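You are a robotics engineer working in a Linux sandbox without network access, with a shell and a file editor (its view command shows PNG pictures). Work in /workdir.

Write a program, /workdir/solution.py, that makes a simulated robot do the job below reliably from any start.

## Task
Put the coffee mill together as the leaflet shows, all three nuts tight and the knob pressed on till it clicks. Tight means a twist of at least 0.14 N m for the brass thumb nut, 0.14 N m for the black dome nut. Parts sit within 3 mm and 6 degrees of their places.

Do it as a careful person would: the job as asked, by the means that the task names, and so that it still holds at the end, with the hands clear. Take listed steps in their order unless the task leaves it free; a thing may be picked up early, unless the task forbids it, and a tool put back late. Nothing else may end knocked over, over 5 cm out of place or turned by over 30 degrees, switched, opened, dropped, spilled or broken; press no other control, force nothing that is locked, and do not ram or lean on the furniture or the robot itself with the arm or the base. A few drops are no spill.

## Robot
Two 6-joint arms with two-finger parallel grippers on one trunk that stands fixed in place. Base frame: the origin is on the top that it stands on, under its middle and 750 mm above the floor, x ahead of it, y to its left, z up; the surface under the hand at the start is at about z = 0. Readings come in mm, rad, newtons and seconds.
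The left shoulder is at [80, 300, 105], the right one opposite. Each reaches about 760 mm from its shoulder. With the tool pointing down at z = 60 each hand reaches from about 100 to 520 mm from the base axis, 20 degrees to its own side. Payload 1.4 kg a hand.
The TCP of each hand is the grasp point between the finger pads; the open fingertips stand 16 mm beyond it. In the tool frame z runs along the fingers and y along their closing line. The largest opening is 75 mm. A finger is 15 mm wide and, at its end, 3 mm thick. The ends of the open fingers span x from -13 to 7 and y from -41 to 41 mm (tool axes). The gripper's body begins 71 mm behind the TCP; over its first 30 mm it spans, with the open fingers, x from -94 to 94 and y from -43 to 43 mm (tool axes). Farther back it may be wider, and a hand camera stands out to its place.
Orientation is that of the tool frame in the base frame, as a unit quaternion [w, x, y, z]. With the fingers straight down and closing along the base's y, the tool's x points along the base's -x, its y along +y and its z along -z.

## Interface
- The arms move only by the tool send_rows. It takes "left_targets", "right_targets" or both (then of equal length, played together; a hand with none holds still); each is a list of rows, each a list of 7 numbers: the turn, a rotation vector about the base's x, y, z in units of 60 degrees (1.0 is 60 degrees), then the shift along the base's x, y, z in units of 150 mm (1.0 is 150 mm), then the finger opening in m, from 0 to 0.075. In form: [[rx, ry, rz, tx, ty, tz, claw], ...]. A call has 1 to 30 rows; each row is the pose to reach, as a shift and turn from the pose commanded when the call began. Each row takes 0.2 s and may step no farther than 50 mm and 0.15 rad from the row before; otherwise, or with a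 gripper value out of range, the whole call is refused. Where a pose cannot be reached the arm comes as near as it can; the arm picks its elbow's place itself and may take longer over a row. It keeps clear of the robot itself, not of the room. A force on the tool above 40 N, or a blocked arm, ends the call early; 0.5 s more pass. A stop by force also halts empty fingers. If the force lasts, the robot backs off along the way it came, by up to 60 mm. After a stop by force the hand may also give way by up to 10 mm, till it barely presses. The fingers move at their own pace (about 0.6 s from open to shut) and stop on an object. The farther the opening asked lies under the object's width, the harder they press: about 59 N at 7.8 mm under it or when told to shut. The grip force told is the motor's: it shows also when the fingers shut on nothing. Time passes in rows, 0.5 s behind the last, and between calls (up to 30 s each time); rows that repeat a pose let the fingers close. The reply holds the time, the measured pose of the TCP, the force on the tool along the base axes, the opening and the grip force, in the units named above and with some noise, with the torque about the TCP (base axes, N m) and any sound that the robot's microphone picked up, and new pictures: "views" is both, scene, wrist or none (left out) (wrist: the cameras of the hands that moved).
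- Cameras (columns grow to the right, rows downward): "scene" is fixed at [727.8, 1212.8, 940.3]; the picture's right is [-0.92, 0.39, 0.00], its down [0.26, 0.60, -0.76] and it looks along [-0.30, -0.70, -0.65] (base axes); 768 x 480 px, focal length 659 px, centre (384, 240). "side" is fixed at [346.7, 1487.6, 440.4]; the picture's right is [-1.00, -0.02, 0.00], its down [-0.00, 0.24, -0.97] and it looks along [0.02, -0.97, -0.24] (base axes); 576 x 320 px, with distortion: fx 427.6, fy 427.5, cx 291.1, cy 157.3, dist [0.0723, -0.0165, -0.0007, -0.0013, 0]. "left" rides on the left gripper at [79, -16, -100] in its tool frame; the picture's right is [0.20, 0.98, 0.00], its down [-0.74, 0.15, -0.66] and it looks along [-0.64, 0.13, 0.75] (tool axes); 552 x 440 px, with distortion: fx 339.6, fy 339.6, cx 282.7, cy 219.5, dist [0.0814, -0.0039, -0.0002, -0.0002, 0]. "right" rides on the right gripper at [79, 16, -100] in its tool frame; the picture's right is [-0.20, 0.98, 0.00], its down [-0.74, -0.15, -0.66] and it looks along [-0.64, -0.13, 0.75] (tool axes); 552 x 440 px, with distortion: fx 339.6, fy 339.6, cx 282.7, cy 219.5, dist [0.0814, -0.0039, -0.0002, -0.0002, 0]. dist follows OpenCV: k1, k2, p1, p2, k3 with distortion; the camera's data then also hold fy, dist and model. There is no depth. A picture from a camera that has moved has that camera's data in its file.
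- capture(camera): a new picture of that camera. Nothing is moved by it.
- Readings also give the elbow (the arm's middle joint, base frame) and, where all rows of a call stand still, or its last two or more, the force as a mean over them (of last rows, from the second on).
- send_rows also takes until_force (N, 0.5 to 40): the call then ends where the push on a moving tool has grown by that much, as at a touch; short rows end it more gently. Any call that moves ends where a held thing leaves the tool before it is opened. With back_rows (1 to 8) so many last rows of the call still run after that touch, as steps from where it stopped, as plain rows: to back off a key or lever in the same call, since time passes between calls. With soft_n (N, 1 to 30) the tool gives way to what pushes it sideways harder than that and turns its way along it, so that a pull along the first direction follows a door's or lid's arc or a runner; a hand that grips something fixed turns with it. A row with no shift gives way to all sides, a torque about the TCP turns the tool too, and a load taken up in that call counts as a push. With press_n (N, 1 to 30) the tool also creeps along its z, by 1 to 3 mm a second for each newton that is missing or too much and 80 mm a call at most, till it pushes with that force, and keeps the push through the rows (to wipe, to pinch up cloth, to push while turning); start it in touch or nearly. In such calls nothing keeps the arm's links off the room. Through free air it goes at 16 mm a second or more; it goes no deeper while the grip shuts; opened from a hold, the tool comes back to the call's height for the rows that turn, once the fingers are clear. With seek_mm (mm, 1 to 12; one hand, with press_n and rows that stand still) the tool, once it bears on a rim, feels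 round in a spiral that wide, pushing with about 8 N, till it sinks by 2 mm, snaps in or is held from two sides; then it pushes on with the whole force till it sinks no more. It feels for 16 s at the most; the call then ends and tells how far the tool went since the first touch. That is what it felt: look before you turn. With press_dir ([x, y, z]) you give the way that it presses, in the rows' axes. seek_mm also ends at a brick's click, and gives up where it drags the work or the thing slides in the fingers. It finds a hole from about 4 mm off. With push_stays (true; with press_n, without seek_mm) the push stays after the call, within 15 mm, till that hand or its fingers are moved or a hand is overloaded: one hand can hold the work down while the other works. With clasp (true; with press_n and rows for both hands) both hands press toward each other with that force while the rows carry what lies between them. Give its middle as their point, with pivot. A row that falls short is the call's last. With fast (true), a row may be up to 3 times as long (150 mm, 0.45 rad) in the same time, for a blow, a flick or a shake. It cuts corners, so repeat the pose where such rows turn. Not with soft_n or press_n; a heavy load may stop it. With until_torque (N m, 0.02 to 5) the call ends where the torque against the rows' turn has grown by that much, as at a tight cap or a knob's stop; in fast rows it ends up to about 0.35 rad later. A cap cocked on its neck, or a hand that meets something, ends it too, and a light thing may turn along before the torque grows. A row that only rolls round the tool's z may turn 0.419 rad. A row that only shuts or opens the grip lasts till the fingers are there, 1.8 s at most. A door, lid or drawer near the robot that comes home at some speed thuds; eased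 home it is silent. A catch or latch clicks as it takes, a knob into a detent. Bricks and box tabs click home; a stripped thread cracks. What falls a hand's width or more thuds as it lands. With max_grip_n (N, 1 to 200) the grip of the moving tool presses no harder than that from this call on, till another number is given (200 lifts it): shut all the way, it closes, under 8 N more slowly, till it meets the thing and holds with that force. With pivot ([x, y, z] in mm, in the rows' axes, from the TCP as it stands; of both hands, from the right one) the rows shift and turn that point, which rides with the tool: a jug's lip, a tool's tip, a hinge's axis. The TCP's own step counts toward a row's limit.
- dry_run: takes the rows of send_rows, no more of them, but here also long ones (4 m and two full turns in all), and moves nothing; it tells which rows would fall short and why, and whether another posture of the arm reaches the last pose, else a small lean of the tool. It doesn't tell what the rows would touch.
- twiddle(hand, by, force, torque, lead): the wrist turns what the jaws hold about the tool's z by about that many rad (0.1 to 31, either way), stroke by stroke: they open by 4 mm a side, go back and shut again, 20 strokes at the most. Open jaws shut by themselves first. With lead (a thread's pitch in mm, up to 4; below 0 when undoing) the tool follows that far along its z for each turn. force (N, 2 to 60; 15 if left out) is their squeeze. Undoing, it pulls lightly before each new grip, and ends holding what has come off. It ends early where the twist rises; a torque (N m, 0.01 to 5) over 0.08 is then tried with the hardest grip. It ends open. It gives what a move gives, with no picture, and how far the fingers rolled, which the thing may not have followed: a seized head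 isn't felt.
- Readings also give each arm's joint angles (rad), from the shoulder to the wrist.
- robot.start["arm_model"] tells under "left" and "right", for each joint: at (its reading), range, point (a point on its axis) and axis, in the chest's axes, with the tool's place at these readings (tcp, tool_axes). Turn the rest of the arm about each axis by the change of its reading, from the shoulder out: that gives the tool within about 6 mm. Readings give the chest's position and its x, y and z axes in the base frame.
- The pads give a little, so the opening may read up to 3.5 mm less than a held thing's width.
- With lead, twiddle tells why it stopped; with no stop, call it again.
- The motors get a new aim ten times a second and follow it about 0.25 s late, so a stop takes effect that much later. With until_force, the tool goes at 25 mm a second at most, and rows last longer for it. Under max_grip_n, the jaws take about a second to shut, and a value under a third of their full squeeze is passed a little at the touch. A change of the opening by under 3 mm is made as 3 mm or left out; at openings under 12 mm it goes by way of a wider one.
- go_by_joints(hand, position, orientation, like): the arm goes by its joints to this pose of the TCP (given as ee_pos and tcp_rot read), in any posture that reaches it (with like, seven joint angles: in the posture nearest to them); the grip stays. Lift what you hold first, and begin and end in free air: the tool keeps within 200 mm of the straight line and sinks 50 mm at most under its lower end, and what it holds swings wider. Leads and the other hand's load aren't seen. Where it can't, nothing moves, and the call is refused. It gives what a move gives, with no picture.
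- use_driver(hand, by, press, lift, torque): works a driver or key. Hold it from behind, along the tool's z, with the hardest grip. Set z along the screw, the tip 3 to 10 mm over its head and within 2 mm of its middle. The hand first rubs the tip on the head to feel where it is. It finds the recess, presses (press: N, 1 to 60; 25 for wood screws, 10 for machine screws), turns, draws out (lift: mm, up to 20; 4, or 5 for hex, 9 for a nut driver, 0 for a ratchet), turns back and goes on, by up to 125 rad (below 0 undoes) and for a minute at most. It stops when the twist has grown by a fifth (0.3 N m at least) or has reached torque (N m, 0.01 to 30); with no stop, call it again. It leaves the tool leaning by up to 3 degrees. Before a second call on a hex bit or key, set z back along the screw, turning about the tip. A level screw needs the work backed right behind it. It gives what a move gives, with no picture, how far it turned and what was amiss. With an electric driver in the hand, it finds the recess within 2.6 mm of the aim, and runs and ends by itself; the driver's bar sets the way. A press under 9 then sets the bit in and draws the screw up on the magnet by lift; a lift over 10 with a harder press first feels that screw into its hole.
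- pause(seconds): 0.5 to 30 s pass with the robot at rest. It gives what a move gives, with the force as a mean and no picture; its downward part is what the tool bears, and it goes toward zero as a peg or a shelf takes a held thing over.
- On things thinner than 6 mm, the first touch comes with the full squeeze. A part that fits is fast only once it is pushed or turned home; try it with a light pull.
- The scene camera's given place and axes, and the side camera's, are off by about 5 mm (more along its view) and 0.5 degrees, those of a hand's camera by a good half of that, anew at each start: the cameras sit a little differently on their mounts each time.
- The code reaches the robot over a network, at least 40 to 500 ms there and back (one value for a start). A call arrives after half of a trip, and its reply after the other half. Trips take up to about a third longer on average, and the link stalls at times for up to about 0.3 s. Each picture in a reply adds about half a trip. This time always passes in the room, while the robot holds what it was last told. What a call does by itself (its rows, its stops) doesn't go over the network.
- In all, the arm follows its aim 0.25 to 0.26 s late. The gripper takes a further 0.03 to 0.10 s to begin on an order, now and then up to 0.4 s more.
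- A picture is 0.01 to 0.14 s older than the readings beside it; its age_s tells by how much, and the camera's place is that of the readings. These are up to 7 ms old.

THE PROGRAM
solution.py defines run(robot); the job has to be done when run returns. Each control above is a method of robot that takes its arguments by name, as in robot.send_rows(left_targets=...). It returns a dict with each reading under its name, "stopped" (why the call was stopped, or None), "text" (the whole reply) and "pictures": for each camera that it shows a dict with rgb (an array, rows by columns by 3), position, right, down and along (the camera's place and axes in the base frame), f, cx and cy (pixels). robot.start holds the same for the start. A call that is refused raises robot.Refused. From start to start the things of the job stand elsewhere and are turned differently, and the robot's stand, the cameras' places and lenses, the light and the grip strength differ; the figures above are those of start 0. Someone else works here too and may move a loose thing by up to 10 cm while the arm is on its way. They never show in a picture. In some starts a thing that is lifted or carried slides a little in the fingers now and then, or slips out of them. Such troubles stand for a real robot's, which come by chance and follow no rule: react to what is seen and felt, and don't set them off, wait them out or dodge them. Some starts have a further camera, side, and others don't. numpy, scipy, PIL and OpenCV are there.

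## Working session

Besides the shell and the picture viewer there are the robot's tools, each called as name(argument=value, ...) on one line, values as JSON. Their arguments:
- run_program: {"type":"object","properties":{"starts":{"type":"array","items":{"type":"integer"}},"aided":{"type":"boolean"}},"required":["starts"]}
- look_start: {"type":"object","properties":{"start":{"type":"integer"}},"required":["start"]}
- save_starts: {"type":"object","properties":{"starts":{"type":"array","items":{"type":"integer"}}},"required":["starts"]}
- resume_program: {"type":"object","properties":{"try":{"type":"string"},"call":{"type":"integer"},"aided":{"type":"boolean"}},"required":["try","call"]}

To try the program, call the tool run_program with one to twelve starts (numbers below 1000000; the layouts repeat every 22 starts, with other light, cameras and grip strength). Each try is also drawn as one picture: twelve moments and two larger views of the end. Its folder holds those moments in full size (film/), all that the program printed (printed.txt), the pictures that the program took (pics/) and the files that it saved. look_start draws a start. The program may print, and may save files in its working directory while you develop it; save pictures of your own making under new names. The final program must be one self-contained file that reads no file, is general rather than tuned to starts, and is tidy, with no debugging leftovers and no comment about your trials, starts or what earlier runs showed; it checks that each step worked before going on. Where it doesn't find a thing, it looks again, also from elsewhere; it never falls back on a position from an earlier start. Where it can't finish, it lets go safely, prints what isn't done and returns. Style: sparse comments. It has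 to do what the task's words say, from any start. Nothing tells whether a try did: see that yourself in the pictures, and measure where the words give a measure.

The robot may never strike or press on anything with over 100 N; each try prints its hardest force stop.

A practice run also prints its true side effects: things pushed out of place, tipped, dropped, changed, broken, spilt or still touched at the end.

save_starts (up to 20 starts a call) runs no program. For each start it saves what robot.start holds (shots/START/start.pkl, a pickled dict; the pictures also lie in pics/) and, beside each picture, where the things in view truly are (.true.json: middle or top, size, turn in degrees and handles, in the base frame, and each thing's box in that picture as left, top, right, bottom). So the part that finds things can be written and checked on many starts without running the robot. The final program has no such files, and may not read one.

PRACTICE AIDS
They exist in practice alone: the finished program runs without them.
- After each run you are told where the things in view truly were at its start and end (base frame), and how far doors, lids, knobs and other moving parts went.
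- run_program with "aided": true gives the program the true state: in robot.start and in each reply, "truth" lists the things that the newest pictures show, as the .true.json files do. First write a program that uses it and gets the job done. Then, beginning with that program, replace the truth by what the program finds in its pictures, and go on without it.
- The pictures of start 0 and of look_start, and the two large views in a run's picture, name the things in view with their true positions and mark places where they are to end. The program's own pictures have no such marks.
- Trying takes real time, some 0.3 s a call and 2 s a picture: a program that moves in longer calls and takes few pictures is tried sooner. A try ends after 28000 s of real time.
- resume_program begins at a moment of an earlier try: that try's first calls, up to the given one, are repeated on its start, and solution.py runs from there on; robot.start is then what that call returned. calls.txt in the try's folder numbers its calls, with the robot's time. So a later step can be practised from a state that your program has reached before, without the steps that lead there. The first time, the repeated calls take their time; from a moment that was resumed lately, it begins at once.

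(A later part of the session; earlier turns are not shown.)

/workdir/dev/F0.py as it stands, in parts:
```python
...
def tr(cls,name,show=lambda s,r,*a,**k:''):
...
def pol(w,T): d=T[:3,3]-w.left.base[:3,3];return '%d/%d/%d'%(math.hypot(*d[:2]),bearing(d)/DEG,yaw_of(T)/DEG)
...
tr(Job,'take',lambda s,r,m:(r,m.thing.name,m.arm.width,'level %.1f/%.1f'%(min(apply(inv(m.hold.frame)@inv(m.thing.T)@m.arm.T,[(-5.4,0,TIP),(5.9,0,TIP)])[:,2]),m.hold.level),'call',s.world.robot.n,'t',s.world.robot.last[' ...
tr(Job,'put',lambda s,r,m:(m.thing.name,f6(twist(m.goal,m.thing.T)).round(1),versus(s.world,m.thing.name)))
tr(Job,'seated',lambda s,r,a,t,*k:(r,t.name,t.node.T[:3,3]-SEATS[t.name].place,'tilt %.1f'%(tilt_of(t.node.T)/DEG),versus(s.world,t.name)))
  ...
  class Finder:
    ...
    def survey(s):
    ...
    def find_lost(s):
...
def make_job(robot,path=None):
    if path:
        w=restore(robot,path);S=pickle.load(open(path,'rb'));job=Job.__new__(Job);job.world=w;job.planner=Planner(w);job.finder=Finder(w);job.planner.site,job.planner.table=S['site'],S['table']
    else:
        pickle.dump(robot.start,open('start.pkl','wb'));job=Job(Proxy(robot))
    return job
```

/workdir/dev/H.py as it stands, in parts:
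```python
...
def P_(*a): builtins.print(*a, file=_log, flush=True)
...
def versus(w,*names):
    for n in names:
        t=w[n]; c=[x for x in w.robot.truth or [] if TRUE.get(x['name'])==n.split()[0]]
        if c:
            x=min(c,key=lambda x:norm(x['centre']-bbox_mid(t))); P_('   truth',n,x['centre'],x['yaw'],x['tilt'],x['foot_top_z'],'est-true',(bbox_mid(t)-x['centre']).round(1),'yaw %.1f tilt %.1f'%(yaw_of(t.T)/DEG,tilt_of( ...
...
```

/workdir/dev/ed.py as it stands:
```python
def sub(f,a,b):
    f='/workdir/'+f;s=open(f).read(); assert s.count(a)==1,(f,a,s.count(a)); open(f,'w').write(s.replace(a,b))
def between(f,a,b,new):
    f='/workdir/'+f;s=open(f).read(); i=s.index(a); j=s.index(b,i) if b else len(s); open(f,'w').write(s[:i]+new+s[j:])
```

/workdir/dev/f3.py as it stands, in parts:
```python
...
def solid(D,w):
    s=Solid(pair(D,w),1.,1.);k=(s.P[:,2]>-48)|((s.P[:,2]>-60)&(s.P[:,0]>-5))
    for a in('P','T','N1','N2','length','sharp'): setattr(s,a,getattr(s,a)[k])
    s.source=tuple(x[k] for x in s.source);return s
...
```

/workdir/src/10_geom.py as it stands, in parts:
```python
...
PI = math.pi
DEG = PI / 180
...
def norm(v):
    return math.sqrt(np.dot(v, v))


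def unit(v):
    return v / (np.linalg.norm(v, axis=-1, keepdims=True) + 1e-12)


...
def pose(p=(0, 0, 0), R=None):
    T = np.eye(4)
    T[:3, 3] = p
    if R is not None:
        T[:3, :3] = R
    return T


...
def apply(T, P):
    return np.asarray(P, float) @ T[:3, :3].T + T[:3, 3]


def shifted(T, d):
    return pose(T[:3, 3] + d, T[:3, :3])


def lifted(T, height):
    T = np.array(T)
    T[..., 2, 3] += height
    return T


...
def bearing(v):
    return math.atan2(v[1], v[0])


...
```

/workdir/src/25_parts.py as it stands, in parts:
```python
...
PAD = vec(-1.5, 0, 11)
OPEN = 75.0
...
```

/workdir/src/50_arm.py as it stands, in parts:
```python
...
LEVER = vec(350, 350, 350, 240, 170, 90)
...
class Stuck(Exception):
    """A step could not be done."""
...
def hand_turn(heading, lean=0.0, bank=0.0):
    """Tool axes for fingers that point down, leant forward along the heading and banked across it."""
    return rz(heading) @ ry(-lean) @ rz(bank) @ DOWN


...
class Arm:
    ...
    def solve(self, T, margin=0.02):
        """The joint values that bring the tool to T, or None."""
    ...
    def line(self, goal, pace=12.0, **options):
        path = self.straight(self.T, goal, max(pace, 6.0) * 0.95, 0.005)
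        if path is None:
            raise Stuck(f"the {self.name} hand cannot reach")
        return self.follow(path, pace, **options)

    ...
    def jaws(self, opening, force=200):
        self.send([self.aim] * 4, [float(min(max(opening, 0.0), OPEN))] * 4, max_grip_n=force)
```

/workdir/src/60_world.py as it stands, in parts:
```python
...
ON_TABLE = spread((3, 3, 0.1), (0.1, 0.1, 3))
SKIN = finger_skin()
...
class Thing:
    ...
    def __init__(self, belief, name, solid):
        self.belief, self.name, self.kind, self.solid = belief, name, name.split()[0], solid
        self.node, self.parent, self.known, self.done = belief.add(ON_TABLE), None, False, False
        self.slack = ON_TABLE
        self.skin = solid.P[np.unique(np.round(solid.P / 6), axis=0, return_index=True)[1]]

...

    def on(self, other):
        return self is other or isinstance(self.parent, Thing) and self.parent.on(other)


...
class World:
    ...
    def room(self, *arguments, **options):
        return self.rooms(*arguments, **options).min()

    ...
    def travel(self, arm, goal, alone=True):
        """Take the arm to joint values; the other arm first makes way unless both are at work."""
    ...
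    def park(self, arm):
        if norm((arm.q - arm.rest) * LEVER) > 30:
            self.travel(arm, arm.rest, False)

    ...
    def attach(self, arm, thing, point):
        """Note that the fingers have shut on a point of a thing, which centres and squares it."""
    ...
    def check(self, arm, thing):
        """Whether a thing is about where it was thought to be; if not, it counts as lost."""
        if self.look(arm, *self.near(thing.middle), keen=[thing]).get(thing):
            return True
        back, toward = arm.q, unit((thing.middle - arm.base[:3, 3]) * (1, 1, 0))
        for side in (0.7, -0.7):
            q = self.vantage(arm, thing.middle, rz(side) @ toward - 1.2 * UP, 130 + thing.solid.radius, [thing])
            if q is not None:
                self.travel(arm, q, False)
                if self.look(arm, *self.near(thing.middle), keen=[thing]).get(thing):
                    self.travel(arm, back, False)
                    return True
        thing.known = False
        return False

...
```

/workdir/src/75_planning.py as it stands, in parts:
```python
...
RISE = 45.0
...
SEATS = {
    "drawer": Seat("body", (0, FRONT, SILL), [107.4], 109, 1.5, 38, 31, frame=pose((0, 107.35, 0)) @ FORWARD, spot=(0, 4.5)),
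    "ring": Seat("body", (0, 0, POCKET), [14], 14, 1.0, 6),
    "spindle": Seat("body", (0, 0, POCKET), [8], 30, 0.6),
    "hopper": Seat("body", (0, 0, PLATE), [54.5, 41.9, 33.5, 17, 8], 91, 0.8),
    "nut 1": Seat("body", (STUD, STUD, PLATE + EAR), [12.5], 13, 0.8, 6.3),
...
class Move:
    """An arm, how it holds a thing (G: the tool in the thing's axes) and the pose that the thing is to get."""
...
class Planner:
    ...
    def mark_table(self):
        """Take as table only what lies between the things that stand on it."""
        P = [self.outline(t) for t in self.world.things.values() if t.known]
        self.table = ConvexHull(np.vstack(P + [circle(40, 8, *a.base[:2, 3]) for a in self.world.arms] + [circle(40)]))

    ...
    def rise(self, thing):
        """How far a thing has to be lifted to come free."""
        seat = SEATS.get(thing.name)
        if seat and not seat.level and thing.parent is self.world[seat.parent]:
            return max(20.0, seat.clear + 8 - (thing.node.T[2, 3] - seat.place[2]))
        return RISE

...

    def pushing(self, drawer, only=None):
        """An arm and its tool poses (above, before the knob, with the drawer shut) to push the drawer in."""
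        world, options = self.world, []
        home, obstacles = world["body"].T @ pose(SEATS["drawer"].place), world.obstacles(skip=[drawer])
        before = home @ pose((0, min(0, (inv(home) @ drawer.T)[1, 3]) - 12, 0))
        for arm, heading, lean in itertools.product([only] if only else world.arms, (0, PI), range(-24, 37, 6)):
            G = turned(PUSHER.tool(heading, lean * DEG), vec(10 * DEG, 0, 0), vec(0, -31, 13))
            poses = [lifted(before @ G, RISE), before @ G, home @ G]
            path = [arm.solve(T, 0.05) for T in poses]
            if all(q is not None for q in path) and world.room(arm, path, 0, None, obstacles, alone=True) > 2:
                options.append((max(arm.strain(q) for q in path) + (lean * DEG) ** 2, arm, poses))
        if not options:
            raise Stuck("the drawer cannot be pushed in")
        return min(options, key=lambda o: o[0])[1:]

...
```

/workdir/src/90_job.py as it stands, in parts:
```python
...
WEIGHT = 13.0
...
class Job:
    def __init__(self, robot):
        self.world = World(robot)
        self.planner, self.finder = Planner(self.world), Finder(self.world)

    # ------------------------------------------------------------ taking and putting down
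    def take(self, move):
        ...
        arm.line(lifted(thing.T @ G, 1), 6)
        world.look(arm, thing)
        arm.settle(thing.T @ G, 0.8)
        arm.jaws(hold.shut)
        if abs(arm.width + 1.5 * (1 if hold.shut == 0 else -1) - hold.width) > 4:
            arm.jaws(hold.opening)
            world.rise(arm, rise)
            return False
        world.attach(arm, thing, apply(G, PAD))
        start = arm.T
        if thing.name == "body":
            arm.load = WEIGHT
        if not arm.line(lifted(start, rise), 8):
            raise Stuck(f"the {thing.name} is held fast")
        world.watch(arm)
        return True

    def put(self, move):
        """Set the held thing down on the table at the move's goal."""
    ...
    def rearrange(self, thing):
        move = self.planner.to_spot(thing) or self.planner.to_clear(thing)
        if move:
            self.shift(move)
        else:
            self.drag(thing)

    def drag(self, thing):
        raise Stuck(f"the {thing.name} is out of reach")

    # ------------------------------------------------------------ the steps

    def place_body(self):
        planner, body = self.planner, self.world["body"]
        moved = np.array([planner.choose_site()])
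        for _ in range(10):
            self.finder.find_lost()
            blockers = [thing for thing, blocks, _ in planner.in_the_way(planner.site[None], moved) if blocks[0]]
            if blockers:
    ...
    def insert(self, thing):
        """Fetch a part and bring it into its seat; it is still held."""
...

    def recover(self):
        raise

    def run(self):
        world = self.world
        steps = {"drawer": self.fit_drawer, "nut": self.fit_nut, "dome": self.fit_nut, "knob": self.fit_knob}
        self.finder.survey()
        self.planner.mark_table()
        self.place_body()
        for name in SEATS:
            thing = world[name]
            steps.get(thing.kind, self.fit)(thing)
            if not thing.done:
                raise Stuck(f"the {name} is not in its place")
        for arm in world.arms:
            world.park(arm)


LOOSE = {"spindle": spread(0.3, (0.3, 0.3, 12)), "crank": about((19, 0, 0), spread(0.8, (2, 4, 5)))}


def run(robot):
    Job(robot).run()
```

```bash
cd /workdir && python - <<'E'
import sys;sys.path.insert(0,'dev')
from ed import *
sub('src/75_planning.py','''    def pushing(self, drawer, only=None):''','''    def raking(self, thing, only=None):
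        """An arm, its opening, a tool pose that lays a finger over a far thing, and the pull that brings it in."""
        world, options = self.world, []
        arm = only or min(world.arms, key=lambda a: norm(thing.middle - a.base[:3, 3]))
        reach = (thing.middle - arm.base[:3, 3]) * (1, 1, 0)
        out, obstacles = unit(reach), world.obstacles(skip=[thing])
        size = ((apply(thing.T, thing.solid.hull) - thing.middle) @ out).max()
        for beyond, lean, side, width in itertools.product((24, 16, 8, 0, -8), range(44, 84, 3), (1, -1), (0, OPEN)):
            R = hand_turn(bearing(out), lean * DEG, side * PI / 2)
            finger = (SKIN + (0, width / 2, 0)) * (1, -np.sign(R[2, 1]), 1) @ R.T
            T = pose(thing.middle + out * (size + beyond) - finger[:8].mean(0), R)
            T[2, 3] = -finger[:, 2].min()
            options.append((lean - 0.7 * beyond + width / 20 + 3 * (side != arm.side), width, T, size + beyond))
        for _, width, T, lap in sorted(options, key=lambda o: o[0]):
            for pull in (110, 75, 45) if arm.solve(lifted(T, RISE), 0.01) is not None else ():
                way = [lifted(T, RISE)] + [shifted(T, -out * d) for d in np.linspace(0, lap + pull, 6)]
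                path = [arm.solve(P, 0.01) for P in way]
                if all(q is not None for q in path) and world.room(arm, path, width, None, [], -2, True) > 0:
                    if world.room(arm, path, width, None, obstacles, -20, True) > 12:
                        return arm, width, T, -out * (lap + pull)
        raise Stuck(f"the {thing.name} is out of reach")

    def pushing(self, drawer, only=None):''')
between('src/90_job.py','    def drag(self','    # ------------------------------------------------------------ the steps','''    def rake(self, thing):
        """Draw a far thing nearer with a finger laid over it."""
        world = self.world
        arm, width, T, pull = self.planner.raking(thing)
        arm.jaws(width)
        world.travel(arm, arm.solve(lifted(T, RISE), 0))
        if not world.check(arm, thing):
            return
        arm, width, T, pull = self.planner.raking(thing, arm)
        arm.jaws(width)
        arm.line(lifted(T, RISE))
        arm.load = -1.5
        arm.line(T, 8)
        arm.line(shifted(T, pull), 7)
        arm.load = 0.0
        world.rise(arm, RISE + 10)
        thing.lose(thing.middle + pull / 2)

''')
sub('src/90_job.py','self.drag(thing)','self.rake(thing)')
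sub('src/60_world.py','''    def on(self, other):''','''    def lose(self, near):
        self.parent, self.known, self.done, self.hint = None, False, False, near

    def on(self, other):''')
sub('src/60_world.py','''        self.slack = ON_TABLE
        self.skin''','''        self.slack, self.hint = ON_TABLE, None
        self.skin''')
sub('src/60_world.py','''        thing.known = False
        return False''','''        thing.lose(thing.middle)
        return False''')
between('src/90_job.py','    def recover(self','LOOSE = {','''    def recover(self):
        """Empty the hands and take them out of the way."""
        world = self.world
        for arm in sorted(world.arms, key=lambda a: a.T[2, 3]):
            thing, arm.load = arm.held, WEIGHT * (arm.held is world["body"])
            if thing and abs(arm.width - arm.held_width) > 5:
                arm.held, arm.load = None, 0.0
                thing.lose(thing.middle)
            elif thing:
                world.rise(arm, 30)
                self.put(self.undo)
            elif arm.width > 5 and arm.squeeze > 5:
                arm.jaws(arm.width + 12)
            if norm((arm.q - arm.rest) * LEVER) > 30:
                world.rise(arm, RISE)
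        for arm in world.arms:
            world.park(arm)

    def advance(self):
        """Do the first step that is still open. False if there is none."""
        world = self.world
        self.finder.find_lost()
        if not world["body"].done:
            self.place_body()
        steps = {"drawer": self.fit_drawer, "nut": self.fit_nut, "dome": self.fit_nut, "knob": self.fit_knob}
        for thing in (world[name] for name in SEATS if not world[name].done):
            steps.get(thing.kind, self.fit)(thing)
            if not thing.done:
                raise Stuck(f"the {thing.name} is not in its place")
            return True
        return False

    def run(self):
        self.finder.survey()
        self.planner.mark_table()
        troubles = 0
        while troubles < 5:
            try:
                if not self.advance():
                    break
                troubles = 0
            except Stuck as trouble:
                print(trouble)
                troubles += 1
                self.recover()
        for arm in self.world.arms:
            self.world.park(arm)


''')
sub('src/90_job.py','''        world.attach(arm, thing, apply(G, PAD))
''','''        self.undo = Move(arm, thing, hold, G, thing.T if thing.parent in (None, world["block"]) else self.undo.goal)
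        world.attach(arm, thing, apply(G, PAD))
''')
sub('src/90_job.py','''        self.planner, self.finder = Planner(self.world), Finder(self.world)
''','''        self.planner, self.finder, self.undo = Planner(self.world), Finder(self.world), None
''')
sub('dev/F0.py',"tr(Job,'put'","tr(Planner,'raking',lambda s,r,t,*a:(t.name,pol(s.world,t.T),r[1],'lean',math.acos(-r[2][2,2])/DEG,r[2][:3,3],r[3]))\ntr(Job,'put'")
E
cat > dev/x12.py <<'E'
def run(robot):
    import traceback
    job=make_job(robot);w=job.world
    try:
        job.finder.survey();job.planner.mark_table();job.planner.site=w['body'].T;a=w.left
        t=max((w[n] for n in ('nut 1','nut 2','knob')),key=lambda t:norm(t.middle-a.base[:3,3]))
        for n in range(5):
            job.finder.find_lost();P_('AT',t.name,pol(w,pose(t.middle)),bearing(t.T[:3,2])/DEG,versus(w,t.name))
            if norm((t.middle-a.base[:3,3])[:2])<590: break
            job.rake(t)
    except Stuck as e: P_(traceback.format_exc());print('STUCK',e)
E
python dev/build.py dev/H.py dev/F0.py dev/x12.py; cd /tmp; cat > r2.py <<'E'
import sys;sys.path.insert(0,'/workdir/dev')
from p1 import *
for k in (9,10,12,19):
    w=world(k);P=Planner(w);t=max((w[n] for n in ('nut 1','nut 2','knob')),key=lambda t:norm(t.middle-w.left.base[:3,3]))
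    a,wd,T,pull=P.raking(t);print(k,t.name,wd,math.acos(-T[2,2])/DEG,T[:3,3],pull,a.solve(T,0))
E
OMP_NUM_THREADS=1 python r2.py
```

```text
9 nut 1 0 62.0 [788.92 387.93   9.2 ] [-71.03  -8.54   0.  ] [ 0.19  1.32  0.68  0.06 -0.07  1.54]
10 nut 2 0 47.0 [731.82 459.92  11.93] [-77.42 -18.4    0.  ] [ 0.31  1.2   0.72  0.41 -0.06  1.52]Traceback (most recent call last):
  File "/tmp/r2.py", line 5, in <module>
    a,wd,T,pull=P.raking(t);print(k,t.name,wd,math.acos(-T[2,2])/DEG,T[:3,3],pull,a.solve(T,0))
                ~~~~~~~~^^^
  File "/workdir/src/75_planning.py", line 295, in raking
    raise Stuck(f"the {thing.name} is out of reach")
S.Stuck: the knob is out of reach
```

```bash
cd /workdir; wc -l src/*.py dev/*.py
```

```text
   138 src/10_geom.py
   168 src/20_solids.py
    76 src/25_parts.py
   206 src/30_vision.py
    81 src/40_belief.py
   267 src/50_arm.py
   344 src/60_world.py
   451 src/75_planning.py
   202 src/80_handling.py
   294 src/90_job.py
    72 dev/F0.py
    92 dev/H.py
    11 dev/O.py
    67 dev/S.py
    19 dev/X.py
     5 dev/build.py
    13 dev/d1.py
     4 dev/ed.py
    13 dev/f1.py
    27 dev/f2.py
    50 dev/f3.py
    28 dev/k1.py
    15 dev/k2.py
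    54 dev/k3.py
     9 dev/k4.py
    22 dev/kin0.py
    26 dev/layouts.py
   129 dev/lib0.py
    10 dev/lst.py
     9 dev/m1.py
    16 dev/m10.py
    23 dev/m2.py
    20 dev/m3.py
    35 dev/m4.py
    12 dev/m5.py
    10 dev/m6.py
    27 dev/m7.py
    12 dev/m8.py
    11 dev/m9.py
    14 dev/mont.py
    40 dev/p1.py
    11 dev/t1.py
     8 dev/t2.py
    15 dev/t_ik.py
    12 dev/v1.py
    10 dev/v2.py
     7 dev/v3.py
    33 dev/x1.py
    15 dev/x10.py
    16 dev/x11.py
    11 dev/x12.py
    26 dev/x2.py
    17 dev/x3.py
    16 dev/x4.py
    33 dev/x5.py
    32 dev/x6.py
    18 dev/x7.py
    14 dev/x8.py
     7 dev/x9.py
    12 dev/y1.py
     7 dev/y2.py
    12 dev/y3.py
    45 dev/y4.py
     5 dev/y5.py
    23 dev/y6.py
    20 dev/y7.py
    14 dev/y8.py
    18 dev/z1.py
    14 dev/z2.py
    27 dev/z3.py
  3620 total
```

```bash
cd /workdir; cat src/10_geom.py src/20_solids.py src/25_parts.py
```

```text
"""Assemble the coffee mill: find the parts by their outlines, then fit them in the leaflet's order."""
import itertools
import math

import cv2
import numpy as np
from scipy import ndimage
from scipy.spatial import ConvexHull
from scipy.spatial.distance import cdist
from scipy.spatial.transform import Rotation

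# ---------------------------------------------------------------- geometry (mm, rad)

PI = math.pi
DEG = PI / 180
UP = np.array([0.0, 0.0, 1.0])


def vec(*v):
    return np.array(v, float)


def norm(v):
    return math.sqrt(np.dot(v, v))


def unit(v):
    return v / (np.linalg.norm(v, axis=-1, keepdims=True) + 1e-12)


def wrap(a, period=2 * PI):
    return (a + period / 2) % period - period / 2


def skew(v):
    return np.array([[0, -v[2], v[1]], [v[2], 0, -v[0]], [-v[1], v[0], 0.0]])


def rot(w):
    a = norm(w)
    if a < 1e-9:
        return np.eye(3) + skew(w)
    k = skew(np.asarray(w) / a)
    return np.eye(3) + math.sin(a) * k + (1 - math.cos(a)) * k @ k


def rotvec(R):
    v = vec(R[2, 1] - R[1, 2], R[0, 2] - R[2, 0], R[1, 0] - R[0, 1]) / 2
    s, c = norm(v), (R[0, 0] + R[1, 1] + R[2, 2] - 1) / 2
    if c < -0.99:
        return Rotation.from_matrix(R[:3, :3]).as_rotvec()
    return v if s < 1e-9 else v * (math.atan2(s, c) / s)


def rx(a):
    c, s = math.cos(a), math.sin(a)
    return np.array([[1, 0, 0], [0, c, -s], [0, s, c]])


def ry(a):
    c, s = math.cos(a), math.sin(a)
    return np.array([[c, 0, s], [0, 1, 0], [-s, 0, c]])


def rz(a):
    c, s = math.cos(a), math.sin(a)
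    return np.array([[c, -s, 0], [s, c, 0], [0, 0, 1]])


def pose(p=(0, 0, 0), R=None):
    T = np.eye(4)
    T[:3, 3] = p
    if R is not None:
        T[:3, :3] = R
    return T


def flat(x, y, yaw=0.0, z=0.0):
    return pose((x, y, z), rz(yaw))


def inv(T):
    return pose(-T[:3, :3].T @ T[:3, 3], T[:3, :3].T)


def apply(T, P):
    return np.asarray(P, float) @ T[:3, :3].T + T[:3, 3]


def shifted(T, d):
    return pose(T[:3, 3] + d, T[:3, :3])


def lifted(T, height):
    T = np.array(T)
    T[..., 2, 3] += height
    return T


def turned(T, w, about):
    R = rot(w)
    return pose(about + R @ (T[:3, 3] - about), R @ T[:3, :3])


def step(T, d):
    """T moved by the twist d = (shift, turn), given in its own axes."""
    return T @ pose(d[:3], rot(d[3:]))


def twist(A, B):
    """The twist that takes pose A to pose B."""
    R = A[:3, :3].T
    return np.concatenate([R @ (B[:3, 3] - A[:3, 3]), rotvec(R @ B[:3, :3])])


def adjoint(T):
    A = np.zeros((6, 6))
    A[:3, :3] = A[3:, 3:] = T[:3, :3]
    A[:3, 3:] = skew(T[:3, 3]) @ T[:3, :3]
    return A


def yaw_of(T):
    return math.atan2(T[1, 0] - T[0, 1], T[0, 0] + T[1, 1])


def bearing(v):
    return math.atan2(v[1], v[0])


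def tilt_of(T):
    return math.acos(min(1.0, max(-1.0, T[2, 2])))


def spread(mm, deg):
    return np.diag(np.concatenate([np.broadcast_to(mm, 3), np.broadcast_to(deg, 3) * DEG]) ** 2)


# ---------------------------------------------------------------- solids

def polygon_distance(poly, Q):
    d2, inside = np.full(len(Q), np.inf), np.zeros(len(Q), bool)
    for a, b in zip(poly, np.roll(poly, -1, 0)):
        e, w = b - a, Q - a
        t = np.clip(w @ e / (e @ e + 1e-12), 0, 1)
        d2 = np.minimum(d2, (w[:, 0] - t * e[0]) ** 2 + (w[:, 1] - t * e[1]) ** 2)
        if e[1]:
            inside ^= ((a[1] > Q[:, 1]) != (b[1] > Q[:, 1])) & (w[:, 0] < w[:, 1] * e[0] / e[1])
    return np.sqrt(d2) * np.where(inside, -1, 1)


def circle(r, n=24, x=0.0, y=0.0, phase=0.0):
    a = phase + np.arange(n) * 2 * PI / n
    return np.stack([x + r * np.cos(a), y + r * np.sin(a)], 1)


def rounded(hx, hy, r, n=4):
    return np.array([(sx * (hx - r) + r * math.cos(a), sy * (hy - r) + r * math.sin(a))
                     for k, (sx, sy) in enumerate([(1, 1), (-1, 1), (-1, -1), (1, -1)])
                     for a in np.linspace(k * PI / 2, (k + 1) * PI / 2, n + 1)])


class Piece:
    """A stack of rings: a prism or a turned form, added to a solid or cut from it."""

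    def __init__(self, rings, distance, cut, frame):
        self.rings, self.local_distance, self.cut = rings, distance, cut
        self.frame = np.eye(4) if frame is None else frame

    def distance(self, P):
        return self.local_distance(apply(inv(self.frame), P))

    def edges(self):
        """Rows of: start, end and the normals of the two faces that meet there."""
        A = self.rings
        B = np.roll(A, -1, 1)
        N = unit(np.cross(B[:-1] - A[1:], B[1:] - A[:-1]))
        cap = np.broadcast_to(UP, (1,) + N.shape[1:])
        around = np.stack([A, B, np.concatenate([-cap, N]), np.concatenate([N, cap])], 2)
        along = np.stack([A[:-1], A[1:], np.roll(N, 1, 1), N], 2)
        E = np.concatenate([around.reshape(-1, 4, 3), along.reshape(-1, 4, 3)]) @ self.frame[:3, :3].T
        E[:, :2] += self.frame[:3, 3]
        return E


def prism(poly, z0, z1, cut=False, frame=None):
    poly = np.asarray(poly, float)

    def distance(P):
        a, b = polygon_distance(poly, P[:, :2]), np.maximum(z0 - P[:, 2], P[:, 2] - z1)
        return np.minimum(np.maximum(a, b), 0) + np.hypot(np.maximum(a, 0), np.maximum(b, 0))
    return Piece(np.array([np.c_[poly, np.full(len(poly), z)] for z in (z0, z1)]), distance, cut, frame)


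def box(x0, x1, y0, y1, z0, z1, cut=False, frame=None):
    return prism([(x0, y0), (x1, y0), (x1, y1), (x0, y1)], z0, z1, cut, frame)


def lathe(profile, cut=False, frame=None, n=40):
    profile = np.asarray(profile, float)
    section = np.vstack([profile, profile[::-1] * [-1, 1]])
    rings = np.array([np.c_[circle(r, n), np.full(n, z)] for r, z in profile])
    return Piece(rings, lambda P: polygon_distance(section, np.c_[np.hypot(P[:, 0], P[:, 1]), P[:, 2]]), cut, frame)


def loft(sections, cut=False, frame=None):
    """Rectangles (x0, x1, y0, y1, z), joined in the order of their z."""
    rings = np.array([[(x0, y0, z), (x1, y0, z), (x1, y1, z), (x0, y1, z)] for x0, x1, y0, y1, z in sections], float)
    x0, x1, y0, y1, z = np.array(sections, float).T
    front, side = (np.vstack([np.c_[b, z], np.c_[a, z][::-1]]) for a, b in ((x0, x1), (y0, y1)))
    return Piece(rings, lambda P: np.maximum(polygon_distance(front, P[:, ::2]), polygon_distance(side, P[:, 1:])),
                 cut, frame)


def rod(r, z0, z1, cut=False, frame=None, n=24):
    return lathe([(r, z0), (r, z1)], cut, frame, n)


class Solid:
    """Pieces combined in order, with points along its edges and a table of distances to it."""

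    def __init__(self, pieces, spacing=1.2, cell=1.0, turns=1, crisp=1.0, tilts=(0,)):
        self.pieces, self.cell, self.turns, self.crisp, self.tilts = pieces, cell, turns, crisp, np.array(tilts) * DEG
        corners = np.vstack([apply(p.frame, p.rings.reshape(-1, 3)) for p in pieces if not p.cut])
        self.lo, self.hi = corners.min(0), corners.max(0)
        self.middle = (self.lo + self.hi) / 2
        self.radius = np.linalg.norm(corners - self.middle, axis=1).max()
        self.hull = corners[ConvexHull(corners).vertices]
        E = np.vstack([p.edges() for p in pieces])
        length = np.linalg.norm(E[:, 1] - E[:, 0], axis=1)
        count = np.ceil(length / spacing).astype(int)
        row = np.repeat(np.arange(len(E)), count)
        t = np.concatenate([(np.arange(n) + 0.5) / n for n in count if n])
        P = E[row, 0] + (E[row, 1] - E[row, 0]) * t[:, None]
        T, N1, N2 = unit(E[row, 1] - E[row, 0]), E[row, 2], E[row, 3]
        a, b = self.facing(P, T, N1), self.facing(P, T, N2)
        keep, N1, N2 = a * b != 0, N1 * a[:, None], N2 * b[:, None]
        self.source = row[keep], t[keep]
        self.P, self.T, self.N1, self.N2 = P[keep], T[keep], N1[keep], N2[keep]
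        self.length = (length / np.maximum(count, 1))[row[keep]]
        self.sharp = np.sum(self.N1 * self.N2, 1) < math.cos(38 * DEG)
        self.table = None

    def resting(self, x, y, yaw, tilt=0.0):
        """The pose in which it lies on the table with its middle over (x, y)."""
        R = rz(yaw) @ ry(tilt)
        return pose((*(vec(x, y) - R[:2] @ self.middle), -(self.hull @ R[2]).min()), R)

    def sliding(self, T, mm, deg):
        """The covariance for having slid and turned on the table."""
        A = adjoint(inv(T) @ pose(apply(T, self.middle)))
        return A @ spread((mm, mm, 0.1), (0.1, 0.1, deg)) @ A.T

    def keep_edges(self, keep):
        self.P, self.T, self.N1, self.N2, self.length, self.sharp = (
            a[keep] for a in (self.P, self.T, self.N1, self.N2, self.length, self.sharp))

    def exact(self, P):
        d = np.full(len(P), np.inf)
        for p in self.pieces:
            d = np.maximum(d, -p.distance(P)) if p.cut else np.minimum(d, p.distance(P))
        return d

    def facing(self, P, T, N):
        """+1 or -1 where a face with normal N or -N ends at the edge point, else 0."""
        S = np.cross(T, N)
        return np.sign(sum(k * (self.exact(P + 0.6 * s * S - 0.2 * k * N) < 0) for s in (1, -1) for k in (1, -1)))

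    def distance(self, P):
        if self.table is None:
            self.origin = self.lo - 6
            axes = [np.arange(a, b + 6 + self.cell, self.cell) for a, b in zip(self.origin, self.hi)]
            grid = np.stack(np.meshgrid(*axes, indexing="ij"), -1)
            self.table = self.exact(grid.reshape(-1, 3)).reshape(grid.shape[:3]).astype(np.float32)
        at = (P - self.origin) / self.cell
        near = np.clip(at, 0, np.array(self.table.shape) - 1)
        d = ndimage.map_coordinates(self.table, near.T, order=1)
        return np.where(d > 0, np.hypot(d, np.linalg.norm(at - near, axis=1) * self.cell), d)

    def hides(self, P, eye, grow=-0.3):
        """Which of the points P are hidden from the eye by this solid (all in its own axes)."""
        way = eye - P
        far = np.linalg.norm(way, axis=1)
        way = way / far[:, None]
        with np.errstate(divide="ignore", invalid="ignore"):
            a, b = (self.lo - 1 - max(grow, 0) - P) / way, (self.hi + 1 + max(grow, 0) - P) / way
        s = np.maximum(np.minimum(a, b).max(1), 0.0)
        end = np.minimum(np.maximum(a, b).min(1), far)
        hidden, live = np.zeros(len(P), bool), np.flatnonzero(s < end)
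        while len(live):
            d = self.distance(P[live] + way[live] * s[live, None]) - grow
            hidden[live[d < 0]] = True
            s[live] += np.maximum(d, self.cell * 0.8)
            live = live[(d >= 0) & (s[live] < end[live])]
        return hidden

    def outline(self, eye):
        """Indices of the edge points that show from the eye, and whether each bounds a face."""
        way = unit(eye - self.P)
        a, b = np.sum(way * self.N1, 1), np.sum(way * self.N2, 1)
        rim = (a > 0) != (b > 0)
        k = np.flatnonzero(rim | (self.sharp & (a > 0) & (b > 0)))
        k = k[~self.hides(self.P[k], eye)]
        return k, rim[k]


# ---------------------------------------------------------------- the kit, each part upright with its foot at z = 0

STUD = 51.3
STUD_TOP = 93.0
PLATE = 76.0
POCKET = 62.0
FRONT = -65.0
SILL = 9.5
EAR = 4.5
CRANK = 85.0
SPINDLE_TOP = 105.0
FORWARD = pose(R=rx(PI / 2))
DIAGONAL = flat(0, 0, PI / 4)


def kit():
    studs = [flat(s * STUD, s * STUD) for s in (1, -1)]
    body = [prism(rounded(65.1, 65.1, 8.1), POCKET, PLATE), box(-65, 65, FRONT, 65, SILL, 54.2),
            prism(rounded(68.1, 68.1, 4.7, 2), 54.2, POCKET), box(-69.9, 69.9, FRONT, 69.9, 0, SILL),
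            box(-46.2, 46.2, FRONT, 46, SILL, 54.2, True), prism(circle(21.9, 16), POCKET, PLATE, True),
            box(-27.6, 27.6, -4.85, 4.85, POCKET, PLATE, True), rod(4.5, 54.2, POCKET, True),
            box(7.5, 16.8, -9.1, 9.1, 54.2, POCKET, True), box(-16.8, -7.5, -9.1, 9.1, 54.2, POCKET, True)]
    body += [rod(2.7, PLATE, STUD_TOP, frame=at) for at in studs]
    drawer = [box(-44.45, 44.45, 0, 107.35, 0, 35.6), box(-39.6, 39.6, 0, 102.45, 4.2, 35.6, True),
              box(-51.75, 51.75, -7.9, 0, 0, 41.5),
              lathe([(4, 7.9), (4, 19.1), (8.8, 21.1), (8.8, 26.3), (5.5, 28.6)], frame=pose((0, 0, 21.3)) @ FORWARD)]
    ring = [rod(20.85, 0, 21.7, n=40), box(-26.5, 26.5, -4.1, 4.1, 0, 11.5), lathe([(13.4, 0), (16.3, 21.7)], True)]
    spindle = [rod(4, -8, 0), lathe([(12.1, 0), (12.4, 5.9), (6.5, 20.4)]), rod(4.92, 20.4, 84),
               box(-3.35, 3.35, -3.35, 3.35, 84, 92.4), rod(2.75, 92.4, SPINDLE_TOP)]
    block = [prism(rounded(35, 35, 6, 3), 0, 14)]
    ear = [(30, -14.2)] + [(72.55 + 12.1 * math.sin(a), -12.1 * math.cos(a)) for a in np.linspace(0, PI, 7)] + [(30, 14.2)]
    hopper = [rod(33.7, 0, EAR, n=20), prism(np.vstack([ear, np.negative(ear)]), 0, EAR, frame=DIAGONAL),
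              lathe([(27, EAR), (27, 12.2), (40.1, 35.9), (40.1, 45.8)]), rod(22, 0, 10.3, True),
              lathe([(17.1, 10.3), (37, 35.9), (37, 45.8)], True), box(-37.8, 37.8, -2.1, 2.1, 37.7, 45.8),
              rod(9.4, 36.5, 45.8), rod(5.7, 36.5, 45.8, True)]
    hopper += [rod(3.9, 0, EAR, True, at) for at in studs]
    nut = [rod(6.8, 0, 5), rod(10.6, 5, 14.7), rod(3.7, 0, 14.7, True)]
    lid = [lathe([(41.1, 0), (41.1, 2.7), (14.95, 5.4), (14.95, 13.6)]), rod(5.2, 0, 13.6, True)]
    wheel = [rod(19.45, 0, 9.6, n=40), rod(5.6, 0, 9.6, True)]
    crank = [rod(11.75, 0, 7.4, n=14), rod(8.9, 0, 7.4, frame=flat(CRANK, 0), n=14), box(0, CRANK, -7, 7, 0, 7.4),
             rod(2.95, 7.4, 23.2, frame=flat(CRANK, 0)), box(-4, 4, -4, 4, 0, 7.4, True)]
    dome = [lathe([(10.75, 0), (10.75, 12.3), (9, 16.4), (5.1, 19.2), (0.5, 20)])]
    knob = [lathe([(9.9, 0), (9.9, 18.4), (14.4, 26.7), (13.9, 31.5), (12.6, 34.4), (6.9, 38.4), (0.5, 40)]),
            rod(3.5, 0, 16, True)]
    easel = [prism([(0, 0), (135, 265), (193, 0)], -210, 210, frame=pose((0, -96.5, 0), np.eye(3)[[2, 0, 1]]))]
    return {"body": Solid(body, 2, 1.5), "drawer": Solid(drawer, 2, 1.5), "ring": Solid(ring, turns=2),
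            "spindle": Solid(spindle, 1, 0.8, turns=4, crisp=0.8), "block": Solid(block, 2, 1.5, turns=4),
            "hopper": Solid(hopper, 1.6, 1.2, turns=2), "nut": Solid(nut, 1, 0.8, turns=0, crisp=0.8),
            "lid": Solid(lid, turns=0), "wheel": Solid(wheel, turns=0, crisp=0.7), "crank": Solid(crank),
            "dome": Solid(dome, 1, 0.8, turns=0), "knob": Solid(knob, turns=0, tilts=(80.4, 0)), "easel": Solid(easel, 6, 6)}


# ---------------------------------------------------------------- the gripper, in tool axes

TIP = 15.0
PAD = vec(-1.5, 0, 11)
OPEN = 75.0
FINGER = [(-75, 5.6, 3.95, 23, -64), (-63.5, 5.7, 3.05, 22.9, -48.7), (-30.8, 5.8, 0.95, 7.25, -11.2),
          (-5.4, 5.9, -0.5, 2.6, 14.7)]
SLIDE = (-94, 6, -48, 48, -95, -62)


def finger(side, width=0.0):
    sections = [(x0, x1, *sorted((side * y0, side * y1)), z) for x0, x1, y0, y1, z in FINGER]
    return loft(sections, frame=pose((0, side * width / 2, 0)))


def finger_skin():
    x0, x1, y0, y1, z = np.array(FINGER).T
    points = []
    for level in (14.7, 12, 8, 4, 0, -5, -11, -18, -26, -35, -45, -55):
        a, b, c, d = (np.interp(level, z, v) for v in (x0, x1, y0, y1))
        points += [(x, y, level) for x in np.linspace(a, b, 4 if level > 5 else 6) for y in (c, d)]
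    return np.array(points)
```

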